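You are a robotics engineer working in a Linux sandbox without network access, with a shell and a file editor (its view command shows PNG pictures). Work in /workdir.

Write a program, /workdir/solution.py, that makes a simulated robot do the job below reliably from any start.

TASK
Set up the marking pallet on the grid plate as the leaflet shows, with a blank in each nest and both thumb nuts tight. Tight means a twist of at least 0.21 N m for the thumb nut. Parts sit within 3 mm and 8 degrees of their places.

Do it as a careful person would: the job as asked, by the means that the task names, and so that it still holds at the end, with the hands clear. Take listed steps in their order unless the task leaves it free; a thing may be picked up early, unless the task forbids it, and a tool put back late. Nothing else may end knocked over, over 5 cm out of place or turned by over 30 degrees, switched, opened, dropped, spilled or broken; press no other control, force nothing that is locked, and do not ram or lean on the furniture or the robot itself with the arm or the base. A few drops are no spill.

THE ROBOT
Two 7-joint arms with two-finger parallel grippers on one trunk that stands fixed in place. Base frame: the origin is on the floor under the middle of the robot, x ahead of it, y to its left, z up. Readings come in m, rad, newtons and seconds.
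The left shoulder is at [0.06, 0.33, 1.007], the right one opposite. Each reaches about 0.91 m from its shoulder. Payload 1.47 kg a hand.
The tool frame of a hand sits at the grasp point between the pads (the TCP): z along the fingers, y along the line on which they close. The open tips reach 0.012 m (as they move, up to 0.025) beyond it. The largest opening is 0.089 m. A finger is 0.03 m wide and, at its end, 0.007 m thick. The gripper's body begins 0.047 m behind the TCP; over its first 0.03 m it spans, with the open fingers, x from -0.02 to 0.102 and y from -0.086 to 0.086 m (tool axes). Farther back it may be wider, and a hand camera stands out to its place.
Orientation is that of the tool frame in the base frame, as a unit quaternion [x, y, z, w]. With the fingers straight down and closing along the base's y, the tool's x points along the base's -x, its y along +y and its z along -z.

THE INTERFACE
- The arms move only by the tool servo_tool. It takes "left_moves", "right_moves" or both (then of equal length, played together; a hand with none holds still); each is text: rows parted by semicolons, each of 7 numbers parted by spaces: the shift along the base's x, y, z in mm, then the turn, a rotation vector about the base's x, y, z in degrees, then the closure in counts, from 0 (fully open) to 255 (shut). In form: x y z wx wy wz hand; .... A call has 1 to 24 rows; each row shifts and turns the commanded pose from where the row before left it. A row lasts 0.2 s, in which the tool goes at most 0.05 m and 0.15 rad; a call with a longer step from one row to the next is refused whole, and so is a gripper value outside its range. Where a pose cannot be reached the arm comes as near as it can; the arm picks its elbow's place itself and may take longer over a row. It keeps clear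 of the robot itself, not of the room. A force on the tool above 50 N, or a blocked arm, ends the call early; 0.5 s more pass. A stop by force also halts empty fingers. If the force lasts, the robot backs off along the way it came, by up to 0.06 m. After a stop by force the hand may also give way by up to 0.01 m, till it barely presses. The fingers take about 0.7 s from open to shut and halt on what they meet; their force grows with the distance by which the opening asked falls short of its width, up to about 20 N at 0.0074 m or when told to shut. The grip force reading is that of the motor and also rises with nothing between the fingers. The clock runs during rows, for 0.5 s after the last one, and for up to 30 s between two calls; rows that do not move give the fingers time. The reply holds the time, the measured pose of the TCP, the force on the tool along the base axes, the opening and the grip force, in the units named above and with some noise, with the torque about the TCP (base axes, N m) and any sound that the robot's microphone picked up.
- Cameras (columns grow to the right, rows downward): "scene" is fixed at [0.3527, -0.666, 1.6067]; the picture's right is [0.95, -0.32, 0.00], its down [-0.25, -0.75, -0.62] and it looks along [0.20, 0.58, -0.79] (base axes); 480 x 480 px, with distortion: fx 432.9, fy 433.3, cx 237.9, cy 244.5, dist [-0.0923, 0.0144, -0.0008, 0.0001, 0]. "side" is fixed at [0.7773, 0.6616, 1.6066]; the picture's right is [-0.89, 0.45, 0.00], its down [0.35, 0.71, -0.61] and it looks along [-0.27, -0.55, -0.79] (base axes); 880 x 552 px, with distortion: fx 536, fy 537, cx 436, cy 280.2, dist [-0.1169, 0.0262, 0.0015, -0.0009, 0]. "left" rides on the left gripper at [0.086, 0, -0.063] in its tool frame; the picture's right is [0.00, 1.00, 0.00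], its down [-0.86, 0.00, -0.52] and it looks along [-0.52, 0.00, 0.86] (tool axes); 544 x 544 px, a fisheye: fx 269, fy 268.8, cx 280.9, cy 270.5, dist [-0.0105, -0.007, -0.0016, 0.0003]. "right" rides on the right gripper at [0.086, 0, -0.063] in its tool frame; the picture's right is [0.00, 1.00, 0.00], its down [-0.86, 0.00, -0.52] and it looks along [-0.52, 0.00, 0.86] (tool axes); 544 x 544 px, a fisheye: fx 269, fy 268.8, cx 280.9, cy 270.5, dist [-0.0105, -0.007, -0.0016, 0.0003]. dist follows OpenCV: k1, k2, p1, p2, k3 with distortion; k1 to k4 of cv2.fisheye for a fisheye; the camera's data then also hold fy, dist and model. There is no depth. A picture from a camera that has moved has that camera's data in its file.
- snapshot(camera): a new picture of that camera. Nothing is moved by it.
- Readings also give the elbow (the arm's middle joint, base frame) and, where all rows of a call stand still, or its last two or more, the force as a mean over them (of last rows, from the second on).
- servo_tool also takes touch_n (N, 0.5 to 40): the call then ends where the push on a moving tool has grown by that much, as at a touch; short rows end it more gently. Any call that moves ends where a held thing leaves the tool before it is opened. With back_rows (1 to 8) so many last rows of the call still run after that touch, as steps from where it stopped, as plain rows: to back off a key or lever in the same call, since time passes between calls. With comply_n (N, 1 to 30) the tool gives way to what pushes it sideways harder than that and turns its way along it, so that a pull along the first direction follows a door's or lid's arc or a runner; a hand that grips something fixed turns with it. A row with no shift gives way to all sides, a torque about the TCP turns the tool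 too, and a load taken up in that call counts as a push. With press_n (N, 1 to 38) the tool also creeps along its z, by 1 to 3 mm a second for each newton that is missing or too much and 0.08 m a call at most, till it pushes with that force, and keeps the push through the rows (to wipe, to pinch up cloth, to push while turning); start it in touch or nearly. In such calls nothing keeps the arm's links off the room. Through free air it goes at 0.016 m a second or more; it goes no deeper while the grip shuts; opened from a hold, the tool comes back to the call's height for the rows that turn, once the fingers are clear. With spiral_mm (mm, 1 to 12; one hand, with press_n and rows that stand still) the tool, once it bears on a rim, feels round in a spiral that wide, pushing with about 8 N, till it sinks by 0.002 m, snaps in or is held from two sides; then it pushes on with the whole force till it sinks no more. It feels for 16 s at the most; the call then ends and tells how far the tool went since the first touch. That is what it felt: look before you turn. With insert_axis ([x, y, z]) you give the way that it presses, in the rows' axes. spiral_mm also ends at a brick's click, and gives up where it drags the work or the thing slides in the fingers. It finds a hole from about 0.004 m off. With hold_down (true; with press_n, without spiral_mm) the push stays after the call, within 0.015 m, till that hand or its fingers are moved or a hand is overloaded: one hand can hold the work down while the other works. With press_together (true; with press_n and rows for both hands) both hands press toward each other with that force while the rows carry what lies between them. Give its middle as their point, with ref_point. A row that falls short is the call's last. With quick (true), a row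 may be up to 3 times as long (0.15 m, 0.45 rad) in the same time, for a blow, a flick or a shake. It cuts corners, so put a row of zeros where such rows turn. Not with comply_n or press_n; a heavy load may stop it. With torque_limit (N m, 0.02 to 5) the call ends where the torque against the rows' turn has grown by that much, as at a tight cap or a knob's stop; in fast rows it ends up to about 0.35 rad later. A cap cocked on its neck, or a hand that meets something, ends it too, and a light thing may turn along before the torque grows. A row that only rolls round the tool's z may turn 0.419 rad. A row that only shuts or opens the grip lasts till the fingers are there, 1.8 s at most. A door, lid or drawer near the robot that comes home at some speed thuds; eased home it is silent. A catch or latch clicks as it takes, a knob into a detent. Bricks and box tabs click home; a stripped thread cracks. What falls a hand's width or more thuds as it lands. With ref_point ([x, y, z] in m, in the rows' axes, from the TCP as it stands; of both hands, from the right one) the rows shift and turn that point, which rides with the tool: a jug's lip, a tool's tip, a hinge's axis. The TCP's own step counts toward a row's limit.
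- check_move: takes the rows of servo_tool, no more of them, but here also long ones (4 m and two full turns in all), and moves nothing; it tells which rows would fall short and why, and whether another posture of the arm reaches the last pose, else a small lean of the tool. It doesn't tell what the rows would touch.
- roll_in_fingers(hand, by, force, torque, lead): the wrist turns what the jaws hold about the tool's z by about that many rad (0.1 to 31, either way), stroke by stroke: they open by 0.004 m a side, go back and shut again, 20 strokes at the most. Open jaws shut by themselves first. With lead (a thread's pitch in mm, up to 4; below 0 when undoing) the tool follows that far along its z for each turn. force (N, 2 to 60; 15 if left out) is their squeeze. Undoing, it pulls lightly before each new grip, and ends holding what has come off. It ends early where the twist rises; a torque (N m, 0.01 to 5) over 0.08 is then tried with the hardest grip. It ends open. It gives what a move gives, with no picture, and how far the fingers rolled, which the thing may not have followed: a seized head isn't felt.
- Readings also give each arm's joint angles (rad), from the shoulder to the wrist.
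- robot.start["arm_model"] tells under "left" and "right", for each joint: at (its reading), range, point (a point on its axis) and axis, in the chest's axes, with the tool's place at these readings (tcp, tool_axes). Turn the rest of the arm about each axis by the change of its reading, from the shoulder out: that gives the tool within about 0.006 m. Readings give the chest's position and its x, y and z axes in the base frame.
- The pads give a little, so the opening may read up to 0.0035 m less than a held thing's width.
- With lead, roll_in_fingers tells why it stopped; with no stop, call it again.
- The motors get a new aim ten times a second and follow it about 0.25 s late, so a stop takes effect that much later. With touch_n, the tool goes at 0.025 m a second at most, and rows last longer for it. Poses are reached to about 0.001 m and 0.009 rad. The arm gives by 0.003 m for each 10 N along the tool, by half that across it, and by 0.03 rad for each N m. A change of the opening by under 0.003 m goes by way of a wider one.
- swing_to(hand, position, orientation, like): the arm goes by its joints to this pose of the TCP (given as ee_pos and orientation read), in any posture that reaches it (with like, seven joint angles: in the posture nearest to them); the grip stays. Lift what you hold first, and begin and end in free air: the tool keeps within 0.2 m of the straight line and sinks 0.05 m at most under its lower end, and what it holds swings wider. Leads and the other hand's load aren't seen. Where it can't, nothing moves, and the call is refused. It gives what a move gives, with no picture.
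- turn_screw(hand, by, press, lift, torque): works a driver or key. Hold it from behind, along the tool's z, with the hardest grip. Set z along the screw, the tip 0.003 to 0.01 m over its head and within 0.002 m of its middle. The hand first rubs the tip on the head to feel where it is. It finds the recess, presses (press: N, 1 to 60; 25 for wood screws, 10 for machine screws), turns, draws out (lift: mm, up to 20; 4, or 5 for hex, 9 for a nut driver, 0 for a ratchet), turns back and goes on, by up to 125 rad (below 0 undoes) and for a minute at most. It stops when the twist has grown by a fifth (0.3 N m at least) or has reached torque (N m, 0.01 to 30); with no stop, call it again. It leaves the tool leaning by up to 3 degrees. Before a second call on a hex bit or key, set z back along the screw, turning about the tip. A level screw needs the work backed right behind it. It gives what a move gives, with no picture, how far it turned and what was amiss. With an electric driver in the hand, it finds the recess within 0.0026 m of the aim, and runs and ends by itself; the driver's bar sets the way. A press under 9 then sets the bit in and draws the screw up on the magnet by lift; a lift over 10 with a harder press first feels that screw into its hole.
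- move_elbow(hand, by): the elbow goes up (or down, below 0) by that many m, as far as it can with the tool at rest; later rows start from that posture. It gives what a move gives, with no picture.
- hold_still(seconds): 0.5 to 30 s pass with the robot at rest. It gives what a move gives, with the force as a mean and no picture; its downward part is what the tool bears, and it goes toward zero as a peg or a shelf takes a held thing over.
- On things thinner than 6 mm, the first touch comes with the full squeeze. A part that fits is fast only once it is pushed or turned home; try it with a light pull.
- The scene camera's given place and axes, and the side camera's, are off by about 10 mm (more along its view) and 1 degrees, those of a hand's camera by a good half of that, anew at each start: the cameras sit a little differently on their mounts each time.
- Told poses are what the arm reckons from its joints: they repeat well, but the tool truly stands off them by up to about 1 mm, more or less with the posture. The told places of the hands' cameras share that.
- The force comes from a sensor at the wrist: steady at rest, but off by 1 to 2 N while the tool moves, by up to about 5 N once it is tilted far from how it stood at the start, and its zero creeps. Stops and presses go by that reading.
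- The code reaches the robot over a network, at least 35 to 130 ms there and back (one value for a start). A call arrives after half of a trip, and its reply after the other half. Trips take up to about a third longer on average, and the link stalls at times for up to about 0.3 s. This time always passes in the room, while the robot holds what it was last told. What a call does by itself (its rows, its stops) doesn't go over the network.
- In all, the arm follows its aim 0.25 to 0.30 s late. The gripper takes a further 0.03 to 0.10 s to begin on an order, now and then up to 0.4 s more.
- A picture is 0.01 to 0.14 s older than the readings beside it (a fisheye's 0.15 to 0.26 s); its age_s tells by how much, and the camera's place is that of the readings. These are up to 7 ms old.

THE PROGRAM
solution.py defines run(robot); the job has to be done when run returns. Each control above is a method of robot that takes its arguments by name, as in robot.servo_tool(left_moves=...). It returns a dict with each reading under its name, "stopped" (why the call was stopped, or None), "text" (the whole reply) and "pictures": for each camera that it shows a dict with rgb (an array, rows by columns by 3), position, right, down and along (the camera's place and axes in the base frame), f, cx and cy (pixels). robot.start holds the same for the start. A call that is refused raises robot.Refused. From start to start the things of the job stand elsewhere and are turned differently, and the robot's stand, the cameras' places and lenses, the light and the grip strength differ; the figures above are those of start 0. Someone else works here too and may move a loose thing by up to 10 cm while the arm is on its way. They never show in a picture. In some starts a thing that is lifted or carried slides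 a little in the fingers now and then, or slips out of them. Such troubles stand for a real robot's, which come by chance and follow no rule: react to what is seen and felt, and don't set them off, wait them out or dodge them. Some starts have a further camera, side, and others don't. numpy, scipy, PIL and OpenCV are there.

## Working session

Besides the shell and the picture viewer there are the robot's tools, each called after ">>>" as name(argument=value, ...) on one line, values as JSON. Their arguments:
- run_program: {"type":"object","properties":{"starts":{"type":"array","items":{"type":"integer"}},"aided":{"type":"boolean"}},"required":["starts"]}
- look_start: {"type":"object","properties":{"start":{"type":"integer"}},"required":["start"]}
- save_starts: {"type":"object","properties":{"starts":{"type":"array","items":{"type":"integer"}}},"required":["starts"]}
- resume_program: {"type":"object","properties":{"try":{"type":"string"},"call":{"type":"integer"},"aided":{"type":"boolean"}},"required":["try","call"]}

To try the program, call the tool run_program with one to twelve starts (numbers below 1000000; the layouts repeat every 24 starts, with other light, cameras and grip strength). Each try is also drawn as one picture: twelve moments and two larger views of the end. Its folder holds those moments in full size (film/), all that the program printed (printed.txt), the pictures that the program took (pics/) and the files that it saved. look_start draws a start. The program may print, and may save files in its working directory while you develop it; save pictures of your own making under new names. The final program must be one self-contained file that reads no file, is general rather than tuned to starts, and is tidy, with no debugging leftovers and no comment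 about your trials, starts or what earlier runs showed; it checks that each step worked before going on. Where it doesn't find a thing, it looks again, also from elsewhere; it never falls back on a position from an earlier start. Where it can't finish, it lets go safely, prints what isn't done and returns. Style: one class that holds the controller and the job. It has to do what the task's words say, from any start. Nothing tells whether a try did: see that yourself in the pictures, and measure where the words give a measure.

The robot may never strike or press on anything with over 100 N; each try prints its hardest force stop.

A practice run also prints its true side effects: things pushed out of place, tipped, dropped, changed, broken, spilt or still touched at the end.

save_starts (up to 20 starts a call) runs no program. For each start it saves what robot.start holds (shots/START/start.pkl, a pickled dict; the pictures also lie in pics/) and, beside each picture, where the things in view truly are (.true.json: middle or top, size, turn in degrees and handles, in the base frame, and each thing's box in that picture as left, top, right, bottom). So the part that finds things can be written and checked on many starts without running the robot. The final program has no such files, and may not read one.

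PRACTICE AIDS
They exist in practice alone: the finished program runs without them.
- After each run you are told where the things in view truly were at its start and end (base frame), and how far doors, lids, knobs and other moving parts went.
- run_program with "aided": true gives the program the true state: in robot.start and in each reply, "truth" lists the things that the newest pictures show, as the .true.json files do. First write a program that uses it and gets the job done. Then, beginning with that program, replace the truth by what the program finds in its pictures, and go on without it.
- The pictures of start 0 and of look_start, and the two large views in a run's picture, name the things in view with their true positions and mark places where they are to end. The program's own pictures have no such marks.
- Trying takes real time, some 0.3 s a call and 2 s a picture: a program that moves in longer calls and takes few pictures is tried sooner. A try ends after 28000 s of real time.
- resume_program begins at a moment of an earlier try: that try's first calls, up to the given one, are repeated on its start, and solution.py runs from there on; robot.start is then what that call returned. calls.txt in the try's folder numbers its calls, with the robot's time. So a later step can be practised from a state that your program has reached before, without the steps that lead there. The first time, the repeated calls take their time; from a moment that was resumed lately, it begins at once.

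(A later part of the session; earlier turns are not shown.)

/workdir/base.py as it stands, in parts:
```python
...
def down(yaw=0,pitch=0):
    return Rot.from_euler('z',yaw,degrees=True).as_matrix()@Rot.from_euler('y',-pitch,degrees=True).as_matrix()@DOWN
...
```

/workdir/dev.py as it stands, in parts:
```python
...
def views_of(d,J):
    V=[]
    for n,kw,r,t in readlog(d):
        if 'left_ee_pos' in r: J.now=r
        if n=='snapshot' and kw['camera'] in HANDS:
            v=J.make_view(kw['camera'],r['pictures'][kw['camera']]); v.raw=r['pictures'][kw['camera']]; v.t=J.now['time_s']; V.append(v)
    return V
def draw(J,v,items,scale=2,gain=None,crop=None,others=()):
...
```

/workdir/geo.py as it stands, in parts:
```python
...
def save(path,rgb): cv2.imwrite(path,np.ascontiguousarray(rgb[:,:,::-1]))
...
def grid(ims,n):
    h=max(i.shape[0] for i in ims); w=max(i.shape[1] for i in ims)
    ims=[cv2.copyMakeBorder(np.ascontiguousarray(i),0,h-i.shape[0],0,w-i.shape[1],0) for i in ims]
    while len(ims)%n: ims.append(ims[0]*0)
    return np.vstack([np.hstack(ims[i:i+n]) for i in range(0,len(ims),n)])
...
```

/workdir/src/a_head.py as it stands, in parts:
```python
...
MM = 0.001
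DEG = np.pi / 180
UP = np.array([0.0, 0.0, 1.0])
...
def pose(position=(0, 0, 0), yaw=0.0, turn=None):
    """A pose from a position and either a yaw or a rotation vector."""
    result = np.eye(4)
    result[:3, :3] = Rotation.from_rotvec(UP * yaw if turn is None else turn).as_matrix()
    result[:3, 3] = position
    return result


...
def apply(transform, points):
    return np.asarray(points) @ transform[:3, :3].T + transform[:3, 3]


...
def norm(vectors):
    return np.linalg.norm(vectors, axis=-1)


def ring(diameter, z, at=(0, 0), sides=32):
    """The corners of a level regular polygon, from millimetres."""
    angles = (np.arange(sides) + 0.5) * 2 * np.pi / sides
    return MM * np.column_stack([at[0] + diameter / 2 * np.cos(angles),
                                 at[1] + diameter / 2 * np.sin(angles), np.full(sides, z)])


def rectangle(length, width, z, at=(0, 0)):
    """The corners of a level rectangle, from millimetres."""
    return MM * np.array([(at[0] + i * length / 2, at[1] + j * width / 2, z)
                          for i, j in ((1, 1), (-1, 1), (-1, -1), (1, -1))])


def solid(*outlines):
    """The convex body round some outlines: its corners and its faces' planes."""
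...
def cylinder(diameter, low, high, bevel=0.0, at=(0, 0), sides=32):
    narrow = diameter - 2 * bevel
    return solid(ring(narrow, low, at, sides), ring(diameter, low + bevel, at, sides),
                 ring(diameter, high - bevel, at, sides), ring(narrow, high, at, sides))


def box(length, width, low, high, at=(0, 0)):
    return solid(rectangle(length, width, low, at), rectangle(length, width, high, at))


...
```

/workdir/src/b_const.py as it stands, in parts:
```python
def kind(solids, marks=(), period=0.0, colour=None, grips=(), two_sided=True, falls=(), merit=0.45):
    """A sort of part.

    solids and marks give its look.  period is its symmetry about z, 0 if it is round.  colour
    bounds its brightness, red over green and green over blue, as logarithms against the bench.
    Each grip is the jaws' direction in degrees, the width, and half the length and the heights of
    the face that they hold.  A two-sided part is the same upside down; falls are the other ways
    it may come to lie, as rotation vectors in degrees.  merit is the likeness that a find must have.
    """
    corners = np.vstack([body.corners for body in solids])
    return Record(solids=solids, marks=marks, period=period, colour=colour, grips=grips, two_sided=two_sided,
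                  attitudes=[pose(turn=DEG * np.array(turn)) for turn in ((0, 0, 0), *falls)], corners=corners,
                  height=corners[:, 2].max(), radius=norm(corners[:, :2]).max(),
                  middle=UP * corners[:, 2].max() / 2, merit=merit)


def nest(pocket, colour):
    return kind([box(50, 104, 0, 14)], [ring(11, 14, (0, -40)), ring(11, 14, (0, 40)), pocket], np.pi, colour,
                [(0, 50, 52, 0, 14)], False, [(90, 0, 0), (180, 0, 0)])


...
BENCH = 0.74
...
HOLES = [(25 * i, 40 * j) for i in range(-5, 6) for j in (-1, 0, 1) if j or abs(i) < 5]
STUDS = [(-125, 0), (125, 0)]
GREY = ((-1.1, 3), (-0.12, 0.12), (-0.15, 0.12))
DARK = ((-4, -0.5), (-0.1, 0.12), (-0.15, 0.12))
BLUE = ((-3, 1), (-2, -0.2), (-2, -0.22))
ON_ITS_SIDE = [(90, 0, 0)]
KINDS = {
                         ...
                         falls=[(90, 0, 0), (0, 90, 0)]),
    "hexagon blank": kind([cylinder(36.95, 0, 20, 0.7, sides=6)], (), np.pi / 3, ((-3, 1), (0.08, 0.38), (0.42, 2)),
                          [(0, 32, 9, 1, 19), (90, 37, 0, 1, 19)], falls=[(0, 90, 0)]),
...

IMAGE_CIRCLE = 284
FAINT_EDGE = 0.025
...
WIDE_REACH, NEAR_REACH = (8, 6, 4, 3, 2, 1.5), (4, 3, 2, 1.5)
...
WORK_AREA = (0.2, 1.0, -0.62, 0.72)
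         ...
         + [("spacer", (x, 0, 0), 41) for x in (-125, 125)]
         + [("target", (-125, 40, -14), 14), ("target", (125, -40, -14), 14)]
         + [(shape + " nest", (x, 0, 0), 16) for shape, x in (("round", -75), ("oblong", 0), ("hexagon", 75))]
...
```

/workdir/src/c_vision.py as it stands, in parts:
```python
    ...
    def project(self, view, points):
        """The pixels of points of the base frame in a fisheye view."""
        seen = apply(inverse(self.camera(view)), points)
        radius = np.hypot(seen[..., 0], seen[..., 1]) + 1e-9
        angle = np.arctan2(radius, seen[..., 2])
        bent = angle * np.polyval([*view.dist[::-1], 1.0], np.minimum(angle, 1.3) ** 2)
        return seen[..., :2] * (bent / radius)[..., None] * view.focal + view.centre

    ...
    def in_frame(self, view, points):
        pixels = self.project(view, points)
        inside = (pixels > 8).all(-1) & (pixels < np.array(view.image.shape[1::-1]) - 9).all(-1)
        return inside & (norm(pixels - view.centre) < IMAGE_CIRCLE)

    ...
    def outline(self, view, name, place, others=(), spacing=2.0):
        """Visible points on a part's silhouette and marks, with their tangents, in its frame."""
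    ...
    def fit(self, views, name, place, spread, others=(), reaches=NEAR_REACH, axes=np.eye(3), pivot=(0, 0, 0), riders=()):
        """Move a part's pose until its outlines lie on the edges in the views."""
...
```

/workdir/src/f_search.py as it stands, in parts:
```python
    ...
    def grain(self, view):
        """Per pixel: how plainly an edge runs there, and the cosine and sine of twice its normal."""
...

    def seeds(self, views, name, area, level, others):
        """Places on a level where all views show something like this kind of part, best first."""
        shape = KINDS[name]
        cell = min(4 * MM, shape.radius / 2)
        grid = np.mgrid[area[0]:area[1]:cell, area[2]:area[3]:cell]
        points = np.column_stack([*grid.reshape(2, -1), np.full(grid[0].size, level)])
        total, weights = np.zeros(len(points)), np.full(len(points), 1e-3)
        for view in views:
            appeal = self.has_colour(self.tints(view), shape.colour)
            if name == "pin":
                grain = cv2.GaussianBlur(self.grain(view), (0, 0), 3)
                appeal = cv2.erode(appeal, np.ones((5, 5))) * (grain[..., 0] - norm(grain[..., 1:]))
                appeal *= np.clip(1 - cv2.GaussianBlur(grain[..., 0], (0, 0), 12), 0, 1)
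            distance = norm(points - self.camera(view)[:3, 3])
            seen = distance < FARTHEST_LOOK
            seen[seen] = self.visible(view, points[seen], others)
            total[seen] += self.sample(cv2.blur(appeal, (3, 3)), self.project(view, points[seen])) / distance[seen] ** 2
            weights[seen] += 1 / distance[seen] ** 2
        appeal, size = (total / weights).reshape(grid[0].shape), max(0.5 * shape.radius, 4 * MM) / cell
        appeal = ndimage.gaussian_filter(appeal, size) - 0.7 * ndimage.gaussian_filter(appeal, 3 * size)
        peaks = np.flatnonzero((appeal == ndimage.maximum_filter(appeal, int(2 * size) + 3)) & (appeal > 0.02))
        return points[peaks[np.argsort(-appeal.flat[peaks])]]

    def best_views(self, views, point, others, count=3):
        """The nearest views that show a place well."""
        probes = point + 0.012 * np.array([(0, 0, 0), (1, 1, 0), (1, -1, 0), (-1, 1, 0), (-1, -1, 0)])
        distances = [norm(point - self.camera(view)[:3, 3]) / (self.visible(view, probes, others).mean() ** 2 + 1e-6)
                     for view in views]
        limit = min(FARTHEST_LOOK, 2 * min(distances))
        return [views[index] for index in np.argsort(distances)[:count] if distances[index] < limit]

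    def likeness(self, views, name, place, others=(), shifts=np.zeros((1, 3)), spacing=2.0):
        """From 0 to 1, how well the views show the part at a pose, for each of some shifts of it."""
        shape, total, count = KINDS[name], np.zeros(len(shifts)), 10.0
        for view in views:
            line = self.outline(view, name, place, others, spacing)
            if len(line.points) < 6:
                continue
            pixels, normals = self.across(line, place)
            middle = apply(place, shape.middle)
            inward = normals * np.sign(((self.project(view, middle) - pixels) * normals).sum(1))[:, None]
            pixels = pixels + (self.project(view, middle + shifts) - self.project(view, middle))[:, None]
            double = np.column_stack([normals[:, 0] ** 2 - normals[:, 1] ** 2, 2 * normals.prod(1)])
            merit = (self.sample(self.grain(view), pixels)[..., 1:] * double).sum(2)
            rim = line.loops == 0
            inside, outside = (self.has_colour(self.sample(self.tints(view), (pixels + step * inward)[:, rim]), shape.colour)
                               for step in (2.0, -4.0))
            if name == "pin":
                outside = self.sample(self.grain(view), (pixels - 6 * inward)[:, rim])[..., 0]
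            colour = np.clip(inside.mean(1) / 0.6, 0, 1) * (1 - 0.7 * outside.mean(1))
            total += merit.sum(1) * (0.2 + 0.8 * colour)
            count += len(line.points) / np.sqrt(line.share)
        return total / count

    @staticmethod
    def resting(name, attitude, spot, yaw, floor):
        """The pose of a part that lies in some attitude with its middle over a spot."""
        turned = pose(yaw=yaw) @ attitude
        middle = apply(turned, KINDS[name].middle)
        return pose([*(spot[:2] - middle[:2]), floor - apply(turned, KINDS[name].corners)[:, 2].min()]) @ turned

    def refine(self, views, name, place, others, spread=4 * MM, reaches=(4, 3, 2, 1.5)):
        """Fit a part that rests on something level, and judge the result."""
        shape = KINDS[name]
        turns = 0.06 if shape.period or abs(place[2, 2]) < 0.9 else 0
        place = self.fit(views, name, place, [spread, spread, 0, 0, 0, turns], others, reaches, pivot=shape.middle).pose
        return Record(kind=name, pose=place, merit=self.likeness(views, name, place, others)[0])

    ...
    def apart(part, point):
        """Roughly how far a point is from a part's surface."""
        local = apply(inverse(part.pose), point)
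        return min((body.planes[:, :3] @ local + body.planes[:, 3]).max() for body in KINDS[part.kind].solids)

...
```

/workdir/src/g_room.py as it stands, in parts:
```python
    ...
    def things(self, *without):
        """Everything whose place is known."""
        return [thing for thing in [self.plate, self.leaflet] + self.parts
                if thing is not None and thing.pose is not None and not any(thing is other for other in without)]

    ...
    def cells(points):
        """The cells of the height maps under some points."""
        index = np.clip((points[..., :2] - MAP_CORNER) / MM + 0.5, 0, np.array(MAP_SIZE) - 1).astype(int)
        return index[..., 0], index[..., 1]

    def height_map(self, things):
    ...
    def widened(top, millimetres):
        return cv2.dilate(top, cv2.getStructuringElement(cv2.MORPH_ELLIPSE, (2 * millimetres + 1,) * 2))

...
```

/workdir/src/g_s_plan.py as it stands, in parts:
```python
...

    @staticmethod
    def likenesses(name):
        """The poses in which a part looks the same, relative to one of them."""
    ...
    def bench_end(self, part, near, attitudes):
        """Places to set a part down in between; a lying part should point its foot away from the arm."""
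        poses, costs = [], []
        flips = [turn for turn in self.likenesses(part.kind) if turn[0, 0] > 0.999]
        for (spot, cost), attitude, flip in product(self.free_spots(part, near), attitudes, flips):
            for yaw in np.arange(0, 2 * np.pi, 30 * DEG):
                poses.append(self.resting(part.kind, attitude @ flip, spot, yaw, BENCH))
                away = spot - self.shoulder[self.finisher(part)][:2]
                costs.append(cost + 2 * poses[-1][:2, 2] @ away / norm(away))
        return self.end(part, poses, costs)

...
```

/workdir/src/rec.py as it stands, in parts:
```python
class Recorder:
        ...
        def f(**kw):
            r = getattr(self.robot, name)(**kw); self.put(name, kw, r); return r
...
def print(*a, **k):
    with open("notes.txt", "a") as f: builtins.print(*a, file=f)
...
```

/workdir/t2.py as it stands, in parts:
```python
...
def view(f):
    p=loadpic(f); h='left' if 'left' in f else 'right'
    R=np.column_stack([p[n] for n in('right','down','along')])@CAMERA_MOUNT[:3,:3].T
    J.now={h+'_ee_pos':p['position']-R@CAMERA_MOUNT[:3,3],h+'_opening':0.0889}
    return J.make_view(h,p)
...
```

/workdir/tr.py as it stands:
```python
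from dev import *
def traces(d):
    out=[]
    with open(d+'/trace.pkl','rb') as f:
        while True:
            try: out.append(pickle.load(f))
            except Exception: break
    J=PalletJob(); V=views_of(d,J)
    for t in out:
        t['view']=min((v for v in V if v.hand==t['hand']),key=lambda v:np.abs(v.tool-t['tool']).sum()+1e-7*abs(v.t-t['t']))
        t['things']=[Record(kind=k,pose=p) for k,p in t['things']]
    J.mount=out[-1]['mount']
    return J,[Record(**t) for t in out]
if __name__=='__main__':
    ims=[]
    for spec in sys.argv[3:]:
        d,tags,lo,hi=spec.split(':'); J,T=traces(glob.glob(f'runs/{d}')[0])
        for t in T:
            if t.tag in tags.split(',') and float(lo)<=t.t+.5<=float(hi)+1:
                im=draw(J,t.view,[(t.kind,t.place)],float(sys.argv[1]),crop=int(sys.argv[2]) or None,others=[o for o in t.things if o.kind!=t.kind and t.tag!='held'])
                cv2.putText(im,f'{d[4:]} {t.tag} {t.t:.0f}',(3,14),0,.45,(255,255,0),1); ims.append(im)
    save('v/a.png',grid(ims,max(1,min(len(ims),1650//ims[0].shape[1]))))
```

View /workdir/v/a.png

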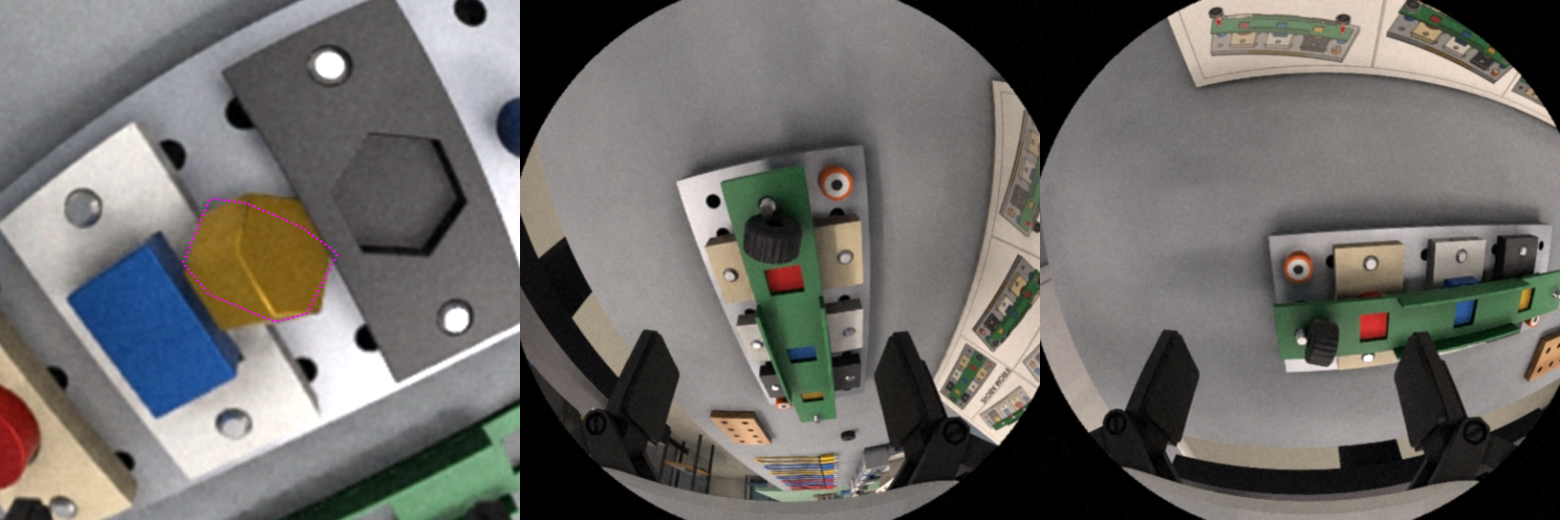

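```bash
cd /workdir
python - <<'E'
import re
p='/workdir/src/a_head.py'; s=open(p).read()
s=s.replace('''def box(length, width, low, high, at=(0, 0)):
    return solid(rectangle(length, width, low, at), rectangle(length, width, high, at))
''','''def box(length, width, low, high, at=(0, 0), bevel=0.0):
    levels = ((bevel, low), (0, low + bevel), (0, high - bevel), (bevel, high)) if bevel else ((0, low), (0, high))
    return solid(*(rectangle(length - 2 * inset, width - 2 * inset, z, at) for inset, z in levels))
''')
a=s.index('def kind('); b=s.index('def nest(')
s=s[:a]+'''def kind(solids, marks=(), period=0.0, colour=None, grips=(), two_sided=True, falls=(), leans=(), merit=0.45):
    """A sort of part.

    solids and marks give its look.  period is its symmetry about z, 0 if it is round.  colour
    bounds its brightness, red over green and green over blue, as logarithms against the bench.
    Each grip is the jaws' direction in degrees, the width, and half the length and the heights of
    the face that they hold.  A two-sided part is the same upside down.  falls are the other ways
    it may come to lie on a level, leans those against something, both as a tilt about x after a
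    spin about z in degrees.  merit is the likeness that a find must have.
    """
    def attitudes(turns):
        return [pose(turn=(tilt * DEG, 0, 0)) @ pose(yaw=spin * DEG) for tilt, spin in turns]

    corners = np.vstack([body.corners for body in solids])
    radius = norm(corners[:, :2]).max()
    return Record(solids=solids, marks=marks, period=period, colour=colour, grips=grips, two_sided=two_sided,
                  attitudes=attitudes([(0, 0), *falls]), leans=attitudes(leans), corners=corners, radius=radius,
                  height=corners[:, 2].max(), middle=UP * corners[:, 2].max() / 2, merit=merit,
                  skin=np.vstack([skin(body, max(4 * MM, radius / 14)) for body in solids]))


'''+s[b:]
s=s.replace("False, [(90, 0, 0), (180, 0, 0)])","False, [(90, 0), (90, 90), (180, 0)], product((12, 25), (0, 90)))")
open(p,'w').write(s)
p='/workdir/src/b_const.py'; s=open(p).read()
a=s.index('ON_ITS_SIDE = '); b=s.index('IMAGE_CIRCLE')
s=s[:a]+'''ON_ITS_SIDE, ASLANT = [(90, 0)], (22, 45, 68)
LEANING = [(tilt, 0) for tilt in ASLANT]
KINDS = {
    "plate": kind([box(290, 124, -16, 0)] + [cylinder(8, 0, 41, 1, at, 12) for at in STUDS],
                  [ring(10.4, 0, at, 16) for at in HOLES], np.pi),
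    "leaflet": kind([solid(rectangle(0, 420, 0), rectangle(0, 420, 0, (150, 0)), rectangle(0, 420, 275, (150, 0)))]),
    "pin": kind([cylinder(10, 0, 30, 1.5, sides=24)], colour=GREY, grips=[(0, 10, 0, 1.5, 28.5)], falls=ON_ITS_SIDE,
                leans=LEANING, merit=0.25),
    "spacer": kind([cylinder(20, 0, 27.5)], [ring(9, 27.5)], colour=BLUE, grips=[(0, 20, 0, 0, 27)], falls=ON_ITS_SIDE,
                   leans=LEANING),
    "target": kind([cylinder(20, 13, 27, 0.7), cylinder(10, 0, 13, 1.0)], [ring(15, 27), ring(6, 27)],
                   colour=((-3, 1), (0.28, 1.0), (0.15, 1.0)), grips=[(0, 20, 0, 14, 26)], two_sided=False,
                   falls=[(90, 0), (68, 0), (180, 0)], leans=[(22, 0), (45, 0), (115, 0), (145, 0)]),
    "nut": kind([cylinder(28, 0, 14, 1.0)], [ring(8, 14)], colour=DARK, grips=[(0, 27.5, 2, 1, 13)], falls=ON_ITS_SIDE,
                leans=LEANING),
    "round nest": nest(ring(37, 14), ((-1, 1), (0.04, 0.16), (0.08, 0.3))),
    "oblong nest": nest(rectangle(29, 45, 14), ((0.1, 2), (-0.03, 0.07), (-0.04, 0.07))),
    "hexagon nest": nest(ring(38.1, 14, sides=6), DARK),
    "round blank": kind([cylinder(36, 0, 20, 0.7)], colour=((-3, 1), (0.55, 3), (-0.25, 0.15)),
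                        grips=[(0, 36, 0, 1, 19)], falls=ON_ITS_SIDE, leans=LEANING),
    "oblong blank": kind([box(28, 44, 0, 20, bevel=0.7)], (), np.pi, BLUE, [(0, 28, 21, 1, 19), (90, 44, 13, 1, 19)],
                         falls=[(90, 0), (90, 90)], leans=product(ASLANT, (0, 45, 90, 135))),
    "hexagon blank": kind([cylinder(36.95, 0, 20, 0.7, sides=6)], (), np.pi / 3, ((-3, 1), (0.08, 0.38), (0.42, 2)),
                          [(0, 32, 9, 1, 19), (90, 37, 0, 1, 19)], falls=[(90, 90)], leans=product(ASLANT, (0, 90))),
    "mask": kind([box(284, 44, 0, 6)] + [box(120, 3, 6, 18, (0, y)) for y in (-20.5, 20.5)],
                 [ring(9, 6, at) for at in STUDS] + [rectangle(20, 22, 6, (x, 0)) for x in (-75, 0, 75)], np.pi,
                 ((-3, 1), (-1.5, -0.18), (0.12, 1)), [(90, 44, 60, 0, 18)], False, leans=[(6, 90), (25, 0)]),
}

'''+s[b:]
s=s.replace('("target", (-125, 40, -14), 14), ("target", (125, -40, -14), 14)','("target", (-125, 40, -13), 13), ("target", (125, -40, -13), 13)')
open(p,'w').write(s)

p='/workdir/src/f_search.py'; s=open(p).read()
s=s.replace('''    @staticmethod
    def has_colour''','''    def blank_out(self, view):
        """Take the edges of the known things out of a view's grain."""
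        edges = np.zeros(view.image.shape[:2], np.uint8)
        for thing in self.things(self.leaflet):
            points = [self.outline(view, thing.kind, thing.pose, self.things(thing)).points]
            for body in KINDS[thing.kind].solids:
                top = body.corners[body.corners[:, 2] == body.corners[:, 2].max()]
                points.append(np.linspace(top, np.roll(top, 1, 0), 1200 // len(top)).reshape(-1, 3))
            points = apply(thing.pose, np.vstack(points))
            columns, rows = self.project(view, points[self.in_frame(view, points)]).round().astype(int).T
            edges[rows, columns] = 1
        view.grain = self.grain(view) * (1 - self.widened(edges, 3)[..., None])

    @staticmethod
    def has_colour''')
s=s.replace('''    def seeds(self, views, name, area, level, others):
        """Places on a level where all views show something like this kind of part, best first."""''','''    def seeds(self, views, name, area, levels, others):
        """Places on a height map where all views show something like this kind of part, best first."""''')
s=s.replace('''        points = np.column_stack([*grid.reshape(2, -1), np.full(grid[0].size, level)])
''','''        points = np.column_stack([*grid.reshape(2, -1), levels[self.cells(grid.reshape(2, -1).T)]])
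''')
s=s.replace('''            rim = line.loops == 0
''','''            rim = line.loops == line.loops[0]
''')
s=s.replace('''    def resting(name, attitude, spot, yaw, floor):
        """The pose of a part that lies in some attitude with its middle over a spot."""''','''    def resting(name, attitude, spot, yaw):
        """The pose of a part that lies on the bench in some attitude with its middle over a spot."""''').replace("floor - apply(turned","BENCH - apply(turned")
a=s.index('    def refine('); b=s.index('    @staticmethod\n    def apart')
s=s[:a]+'''    def refine(self, views, name, place, others, reaches=NEAR_REACH, tumbled=False):
        """Fit a part, on a level unless it has tumbled, and judge the result."""
        shape = KINDS[name]
        turns = 0.06 if shape.period or abs(place[2, 2]) < 0.999 else 0
        spread = [4 * MM] * 3 + [0.15] * 3 if tumbled else [4 * MM, 4 * MM, 0, 0, 0, turns]
        place = self.fit(views, name, place, spread, others, reaches, pivot=shape.middle).pose
        merit = self.likeness(views, name, place, others)[0] * (0.9 if tumbled else 1)
        return Record(kind=name, pose=place, merit=merit, tumbled=tumbled)

    def guesses(self, views, name, seed, others, top, fallen):
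        """The likeliest poses of a part on a height map near a seed: their merit, pose and whether it tumbled."""
        shape, found = KINDS[name], []
        span = max(0.016 if fallen else 0.012, 0.4 * shape.radius)
        shifts = np.mgrid[-span:span:max(1.5 * MM, span / 12), -span:span:max(1.5 * MM, span / 12), 0:1].reshape(3, -1).T
        around = seed + (shape.radius + span) / span * shifts
        uneven = fallen and np.ptp(top[self.cells(around)]) > 0
        for number, attitude in enumerate((shape.attitudes if fallen else shape.attitudes[:1]) + shape.leans * int(uneven)):
            period = shape.period if abs(attitude[2, 2]) > 0.999 else 2 * np.pi / (1 + shape.two_sided * (abs(attitude[2, 2]) < 0.1))
            for yaw in np.arange(0, period + 1e-6, min(0.25, 0.006 / shape.radius)):
                place, moves = self.resting(name, attitude, seed, yaw), shifts.copy()
                if fallen:
                    points = apply(place, shape.skin)
                    moves[:, 2] = (top[self.cells(points + shifts[:, None])] - points[:, 2]).max(1)
                base = UP * np.median(moves[:, 2])
                merits = self.likeness(views, name, pose(base) @ place, others, moves - base, 4.0)
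                found.append((merits.max(), pose(moves[merits.argmax()]) @ place, number >= len(shape.attitudes)))
        if uneven and name in ("pin", "target"):
            holes = [self.plate.pose @ pose(MM * np.array([*hole, -14])) for hole in HOLES]
            found += [(self.likeness(views, name, hole, others)[0], hole, False)
                      for hole in holes if norm((hole[:3, 3] - seed)[:2]) < span]
        found = sorted((guess for guess in found if guess[0] > 0.08), key=lambda guess: -guess[0])
        return [guess for guess in found if not guess[2]][:3] + [(merit, place, True) for merit, place, _ in found[:5] if uneven]

    def search(self, views, name, others, area=WORK_AREA, fallen=False, tries=8):
        """Everything that looks like this kind of part in an area, best first; only upright unless fallen."""
        shape, found = KINDS[name], []
        level = 0.027 if name == "pin" and not fallen else min(0.7 * shape.height, shape.radius * 1.5, 0.016)
        top = self.height_map(others)
        seeds = self.seeds(views, name, area, (top if fallen else np.full_like(top, BENCH)) + level, others)
        top = cv2.erode(top, np.ones((3, 3)))
        for seed in seeds[top[self.cells(seeds)] < BENCH + (0.06 if fallen else MM)][:tries]:
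            near = [part for part in others if self.apart(part, seed) < 0.1 + shape.radius]
            chosen = self.best_views(views, seed, near)
            parts = [self.refine(chosen, name, place, near, WIDE_REACH if tumbled else NEAR_REACH, tumbled)
                     for _, place, tumbled in self.guesses(chosen[:2], name, seed, near, top, fallen)]
            found += sorted(parts, key=lambda part: -part.merit)[:1]
        found.sort(key=lambda part: -part.merit)
        return [part for index, part in enumerate(found)
                if all(self.apart(rival, apply(part.pose, shape.middle)) > 2 * MM for rival in found[:index])]

'''+s[b:]
open(p,'w').write(s)
p='/workdir/src/g_s_plan.py'; s=open(p).read()
s=s.replace("attitude @ flip, spot, yaw, BENCH)","attitude @ flip, spot, yaw)")
open(p,'w').write(s)
E
cat > t18.py <<'E'
from tr import *
import time
def scene(d,t):
    J,T=traces(d); V=views_of(d,J); x=max((x for x in T if x.t<=t+1),key=lambda x:x.t)
    J.plate,J.leaflet,J.parts=x.things[0],x.things[1],x.things[2:]
    return J,V
def test(run,lo,hi,name,spot,drop=None):
    d='runs/'+run; J,V=scene(d,hi); V=[v for v in V if lo<=v.t<=hi]
    if drop: J.parts=[p for p in J.parts if norm(p.pose[:2,3]-drop)>0.004]
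    for v in V: J.blank_out(v)
    t0=time.time(); area=np.repeat(spot,2)+0.16*np.array([-1,1,-1,1])
    F=J.search(V[:2],name,J.things(),area,True,20 if name=='pin' else 4)
    print(run,len(V),round(time.time()-t0,1),[(round(f.merit,2),f.tumbled,(apply(f.pose,KINDS[name].middle)/MM).round().tolist(),round(np.arccos(f.pose[2,2])/DEG)) for f in F[:3]])
    return [draw(J,v,[(name,F[0].pose)],2,crop=270) for v in V[:3]] if F else []
if __name__=='__main__':
    ims=[]
    for a in [('017_start20',475,487,'hexagon blank',(.613,-.074)),('017_start6',690,712,'nut',(.59,.15)),('017_start9',232,239,'pin',(.6,-.38)),('017_start2',187,202,'pin',(.684,-.152)),('017_start21',162,177,'pin',(.606,-.139)),('016_start3',575,589,'nut',(.579,-.064))]: ims+=test(*a)
    save('v/a.png',grid(ims,6))
E
python t18.py
```

```text
Traceback (most recent call last):
  File "<stdin>", line 9, in <module>
ValueError: substring not found
Traceback (most recent call last):
  File "/workdir/t18.py", line 17, in <module>
    for a in [('017_start20',475,487,'hexagon blank',(.613,-.074)),('017_start6',690,712,'nut',(.59,.15)),('017_start9',232,239,'pin',(.6,-.38)),('017_start2',187,202,'pin',(.684,-.152)),('017_start21',162,177,'pin',(.606,-.139)),('016_start3',575,589,'nut',(.579,-.064))]: ims+=test(*a)
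                                                                                                                                                                                                                                                                                       ~~~~^^^^
  File "/workdir/t18.py", line 10, in test
    for v in V: J.blank_out(v)
                ^^^^^^^^^^^
AttributeError: 'PalletJob' object has no attribute 'blank_out'
```

View /workdir/v/a.png

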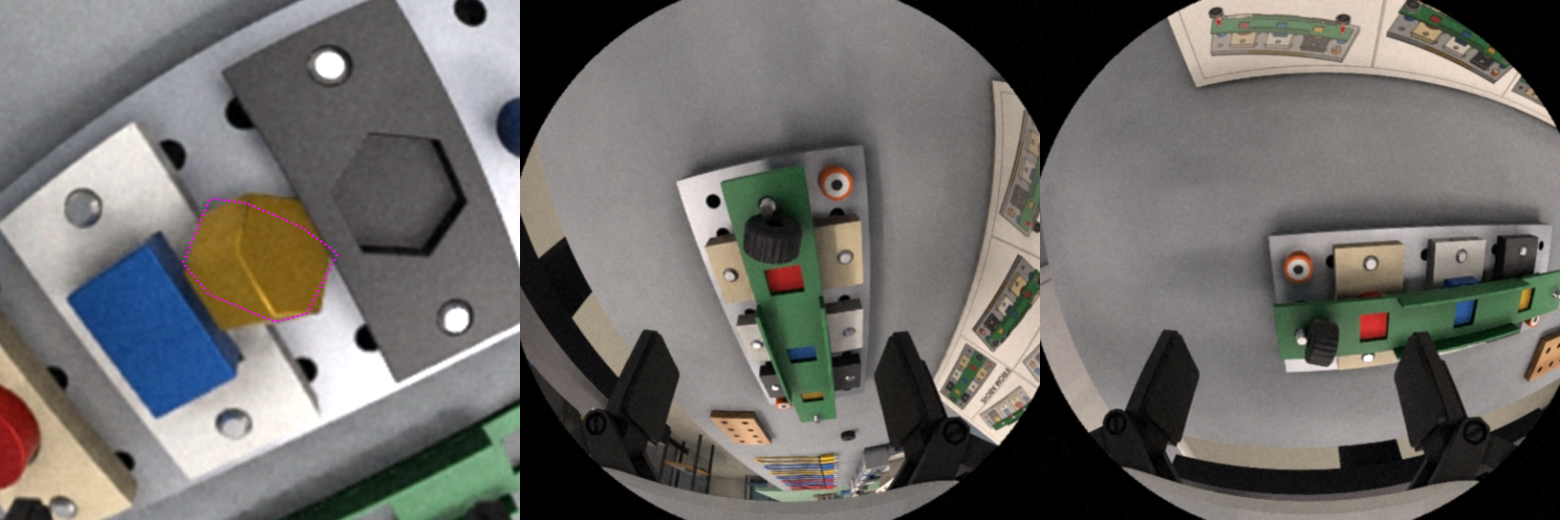

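```bash
cd /workdir && wc -l src/* && cat src/a_head.py src/b_const.py src/class.py
```

```text
  103 src/a_head.py
  110 src/b_const.py
  171 src/c_vision.py
   20 src/class.py
   27 src/d_hand.py
   70 src/e_plate.py
  143 src/f_search.py
   98 src/g_room.py
  161 src/g_s_plan.py
  153 src/h_motion.py
  137 src/i_survey.py
  133 src/j_work.py
   81 src/k_nut.py
   54 src/l_job.py
   47 src/rec.py
 1508 total
"""Set up the marking pallet on the grid plate as its leaflet shows.

Lengths are in metres and angles in radians.  Poses are 4x4 matrices.  A part's frame has its
origin in the middle of its foot and z up.  The plate's frame has its origin in the middle of its
top, x to the right and y to the back as seen from the side with the yellow stripe.
"""
from itertools import product
from types import SimpleNamespace as Record

import cv2
import numpy as np
from scipy import ndimage
from scipy.optimize import least_squares
from scipy.spatial import ConvexHull
from scipy.spatial.transform import Rotation

MM = 0.001
DEG = np.pi / 180
UP = np.array([0.0, 0.0, 1.0])
HANDS = ("right", "left")
SIDE = {"right": -1, "left": 1}


def pose(position=(0, 0, 0), yaw=0.0, turn=None):
    """A pose from a position and either a yaw or a rotation vector."""
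    result = np.eye(4)
    result[:3, :3] = Rotation.from_rotvec(UP * yaw if turn is None else turn).as_matrix()
    result[:3, 3] = position
    return result


def tool_pose(position, yaw, tilt):
    """The hand's pose with its camera toward yaw and its fingers leaning that way by tilt."""
    out = np.array([np.cos(yaw), np.sin(yaw), 0.0])
    x, z = out * np.cos(tilt) + UP * np.sin(tilt), out * np.sin(tilt) - UP * np.cos(tilt)
    result = pose(position)
    result[:3, :3] = np.column_stack([x, np.cross(z, x), z])
    return result


def apply(transform, points):
    return np.asarray(points) @ transform[:3, :3].T + transform[:3, 3]


def inverse(transform):
    return np.linalg.inv(transform)


def yaw_of(transform):
    return np.arctan2(transform[1, 0] - transform[0, 1], transform[0, 0] + transform[1, 1])


def wrap(angle, period=2 * np.pi):
    return (angle + period / 2) % period - period / 2


def norm(vectors):
    return np.linalg.norm(vectors, axis=-1)


def ring(diameter, z, at=(0, 0), sides=32):
    """The corners of a level regular polygon, from millimetres."""
    angles = (np.arange(sides) + 0.5) * 2 * np.pi / sides
    return MM * np.column_stack([at[0] + diameter / 2 * np.cos(angles),
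                                 at[1] + diameter / 2 * np.sin(angles), np.full(sides, z)])


def rectangle(length, width, z, at=(0, 0)):
    """The corners of a level rectangle, from millimetres."""
    return MM * np.array([(at[0] + i * length / 2, at[1] + j * width / 2, z)
                          for i, j in ((1, 1), (-1, 1), (-1, -1), (1, -1))])


def solid(*outlines):
    """The convex body round some outlines: its corners and its faces' planes."""
    corners = np.vstack(outlines)
    planes = ConvexHull(corners).equations
    _, distinct = np.unique(planes.round(5), axis=0, return_index=True)
    middle = (corners.min(0) + corners.max(0)) / 2
    return Record(corners=corners, planes=planes[distinct], middle=middle, radius=norm(corners - middle).max())


def cylinder(diameter, low, high, bevel=0.0, at=(0, 0), sides=32):
    narrow = diameter - 2 * bevel
    return solid(ring(narrow, low, at, sides), ring(diameter, low + bevel, at, sides),
                 ring(diameter, high - bevel, at, sides), ring(narrow, high, at, sides))


def box(length, width, low, high, at=(0, 0)):
    return solid(rectangle(length, width, low, at), rectangle(length, width, high, at))


def skin(body, spacing):
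    """A convex body's corners and points about so far apart on the lines between them."""
    corners = body.corners
    shares = np.linspace(0, 1, int(norm(np.ptp(corners, axis=0)) / spacing) + 2)[:, None, None, None]
    points = (corners[:, None] * shares + corners[None] * (1 - shares)).reshape(-1, 3)
    depth = (points @ body.planes[:, :3].T + body.planes[:, 3]).max(1)
    points = np.vstack([corners, points[depth > -1e-6]])
    _, distinct = np.unique(np.round(points / spacing), axis=0, return_index=True)
    return points[np.union1d(distinct, np.arange(len(corners)))]


def kind(solids, marks=(), period=0.0, colour=None, grips=(), two_sided=True, falls=(), merit=0.45):
    """A sort of part.

    solids and marks give its look.  period is its symmetry about z, 0 if it is round.  colour
    bounds its brightness, red over green and green over blue, as logarithms against the bench.
    Each grip is the jaws' direction in degrees, the width, and half the length and the heights of
    the face that they hold.  A two-sided part is the same upside down; falls are the other ways
    it may come to lie, as rotation vectors in degrees.  merit is the likeness that a find must have.
    """
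    corners = np.vstack([body.corners for body in solids])
    return Record(solids=solids, marks=marks, period=period, colour=colour, grips=grips, two_sided=two_sided,
                  attitudes=[pose(turn=DEG * np.array(turn)) for turn in ((0, 0, 0), *falls)], corners=corners,
                  height=corners[:, 2].max(), radius=norm(corners[:, :2]).max(),
                  middle=UP * corners[:, 2].max() / 2, merit=merit)


def nest(pocket, colour):
    return kind([box(50, 104, 0, 14)], [ring(11, 14, (0, -40)), ring(11, 14, (0, 40)), pocket], np.pi, colour,
                [(0, 50, 52, 0, 14)], False, [(90, 0, 0), (180, 0, 0)])


# The hand camera's nominal place in the tool frame; its columns are right, down and along.
CAMERA_MOUNT = np.array([[0, -0.85608, -0.51683, 0.0862], [1, 0, 0, 0],
                         [0, -0.51683, 0.85608, -0.0632], [0, 0, 0, 1]])
BENCH = 0.74
PLATE_TOP = BENCH + 0.020
HOLES = [(25 * i, 40 * j) for i in range(-5, 6) for j in (-1, 0, 1) if j or abs(i) < 5]
STUDS = [(-125, 0), (125, 0)]

GREY = ((-1.1, 3), (-0.12, 0.12), (-0.15, 0.12))
DARK = ((-4, -0.5), (-0.1, 0.12), (-0.15, 0.12))
BLUE = ((-3, 1), (-2, -0.2), (-2, -0.22))
ON_ITS_SIDE = [(90, 0, 0)]
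KINDS = {
    "plate": kind([box(290, 124, -16, 0)] + [cylinder(8, 0, 41, 1, at, 12) for at in STUDS],
                  [ring(10.4, 0, at, 16) for at in HOLES], np.pi),
    "leaflet": kind([solid(rectangle(0, 420, 0), rectangle(0, 420, 0, (150, 0)), rectangle(0, 420, 275, (150, 0)))]),
    "pin": kind([cylinder(10, 0, 30, 1.5, sides=24)], colour=GREY, grips=[(0, 10, 0, 1.5, 28.5)], falls=ON_ITS_SIDE,
                merit=0.25),
    "spacer": kind([cylinder(20, 0, 27.5)], [ring(9, 27.5)], colour=BLUE, grips=[(0, 20, 0, 0, 27)], falls=ON_ITS_SIDE),
    "target": kind([cylinder(20, 13, 27, 0.7), cylinder(10, 0, 13, 1.0)], [ring(15, 27), ring(6, 27)],
                   colour=((-3, 1), (0.28, 1.0), (0.15, 1.0)), grips=[(0, 20, 0, 14, 26)], two_sided=False,
                   falls=[(90, 0, 0), (180, 0, 0)]),
    "nut": kind([cylinder(28, 0, 14, 1.0)], [ring(8, 14)], colour=DARK, grips=[(0, 27.5, 2, 1, 13)], falls=ON_ITS_SIDE),
    "round nest": nest(ring(37, 14), ((-1, 1), (0.04, 0.16), (0.08, 0.3))),
    "oblong nest": nest(rectangle(29, 45, 14), ((0.1, 2), (-0.03, 0.07), (-0.04, 0.07))),
    "hexagon nest": nest(ring(38.1, 14, sides=6), DARK),
    "round blank": kind([cylinder(36, 0, 20, 0.7)], colour=((-3, 1), (0.55, 3), (-0.25, 0.15)),
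                        grips=[(0, 36, 0, 1, 19)], falls=ON_ITS_SIDE),
    "oblong blank": kind([box(28, 44, 0, 20)], (), np.pi, BLUE, [(0, 28, 22, 0, 20), (90, 44, 14, 0, 20)],
                         falls=[(90, 0, 0), (0, 90, 0)]),
    "hexagon blank": kind([cylinder(36.95, 0, 20, 0.7, sides=6)], (), np.pi / 3, ((-3, 1), (0.08, 0.38), (0.42, 2)),
                          [(0, 32, 9, 1, 19), (90, 37, 0, 1, 19)], falls=[(0, 90, 0)]),
    "mask": kind([box(284, 44, 0, 6)] + [box(120, 3, 6, 18, (0, y)) for y in (-20.5, 20.5)],
                 [ring(9, 6, at) for at in STUDS] + [rectangle(20, 22, 6, (x, 0)) for x in (-75, 0, 75)], np.pi,
                 ((-3, 1), (-1.5, -0.18), (0.12, 1)), [(90, 44, 60, 0, 18)], False),
}

IMAGE_CIRCLE = 284
FAINT_EDGE = 0.025
EDGE_NOISE = 0.8
FEWEST_HOLES = 16
WIDE_REACH, NEAR_REACH = (8, 6, 4, 3, 2, 1.5), (4, 3, 2, 1.5)
# The part of the bench that the job takes up: x from, x to, y from, y to.
WORK_AREA = (0.2, 1.0, -0.62, 0.72)

# The arm: shoulder to wrist at full stretch (less a margin), and the wrist's place behind the TCP.
STRETCH = 0.645
WRIST_BACK, WRIST_ASIDE = 0.2468, 0.076
FULL_OPENING = 0.0889
FARTHEST_LOOK = 0.5

# Height maps have cells of 1 mm.  A margin is its width in cells, its height and the cost of entering it.
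MAP_CORNER, MAP_SIZE = np.array([0.1, -0.8]), (1000, 1600)
MAP_SPOTS = np.mgrid[0:MAP_SIZE[0]:4, 0:MAP_SIZE[1]:4].reshape(2, -1).T * MM + MAP_CORNER + 1.5 * MM
MARGINS = ((1, 1.5 * MM, np.inf), (3, 2.5 * MM, 1.5), (6, 4.5 * MM, 0.5), (12, 8 * MM, 0.2))
BENCH_COLOUR = ((-0.7, 0.35), (-0.07, 0.07), (-0.08, 0.08))
CLUTTER_LEVELS = (0.002, 0.012, 0.022, 0.034, 0.05, 0.07, 0.095, 0.12)

TILTS = (0, 10, -10, 20, -20, 28, -28, 35, -35, 42, 49, 55, 62)
SKEWS = (10, -10, 20, -20, 30, -30)
PICK_GAPS = (0.016, 0.010, 0.006)
RELEASE_GAPS = (0.007, 0.004)
# Weights on a pose's entries: two poses are alike if they differ by under 1.
NEARNESS = np.tile([2.5, 2.5, 2.5, 30], 3)

# The leaflet's steps in their order: the kind, its place on the plate in mm, and how deep it goes in.
STEPS = ([("pin", (x, y, -14), 14) for x in (-75, 0, 75) for y in (-40, 40)]
         + [("spacer", (x, 0, 0), 41) for x in (-125, 125)]
         + [("target", (-125, 40, -14), 14), ("target", (125, -40, -14), 14)]
         + [(shape + " nest", (x, 0, 0), 16) for shape, x in (("round", -75), ("oblong", 0), ("hexagon", 75))]
         + [(shape + " blank", (x, 0, 7), 7) for shape, x in (("round", -75), ("oblong", 0), ("hexagon", 75))]
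         + [("mask", (0, 0, 27.5), 14)] + [("nut", (x, 0, 34.5), 7) for x in (-125, 125)])
SEARCH_ORDER = ("mask", "round nest", "oblong nest", "hexagon nest", "round blank", "oblong blank", "hexagon blank",
                "target", "spacer", "nut", "pin")
# Where the hands look from at first: x, y, z and the tilt in degrees.
SURVEY_POSES = {hand: ((0.46, inner, 0.91, 8), (0.66, inner, 0.89, 38), (0.68, outer, 0.89, 38), (0.48, outer, 0.91, 8))
                for hand, inner, outer in (("right", -0.10, -0.36), ("left", 0.16, 0.44))}
LINE_OF_SIGHT = np.array([-0.27, 0, 1])
PARKING = (0.42, 0.56, 0.98)
PLAIN_POSTURE = [0.85, -0.4, -0.8, 2.2, -0.3, 1.1, 0.2]
MOST_ROWS = 24
TRAVEL_ASIDE, TRAVEL_ABOVE = 20, 0.012
GRIP_TOLERANCE = 0.0058
PRESS = 10
SEAT_TOLERANCE = 0.002
THREAD_PITCH, NUT_RUN = 1.25 * MM, 7 * MM
NUT_TURNING, MOST_TURNING = 41, 56
TIGHT, JUST_TIGHT = 0.26, 0.23
MOST_ATTEMPTS = 14
class PalletJob:
    """Finds the parts with the hand cameras and builds the pallet with both arms.

    A step that goes wrong raises RuntimeError; the part is then looked for or gripped anew.
    """

    def __init__(self, robot):
        self.robot = robot
        self.now = robot.start
        chest, axes = np.array(self.now["chest position"]), np.array(self.now["chest axes"])
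        self.shoulder = {hand: chest + self.now["arm_model"][hand]["point"][0] @ axes for hand in HANDS}
        self.mount = {hand: CAMERA_MOUNT for hand in HANDS}
        self.closure = {hand: 0 for hand in HANDS}
        self.refused = {hand: [] for hand in HANDS}
        self.hand_shapes = {}
        self.busy = None
        self.load = None
        self.plate = self.leaflet = self.bench = None
        self.parts = []
        self.clutter = np.full(MAP_SIZE, BENCH, np.float32)
```

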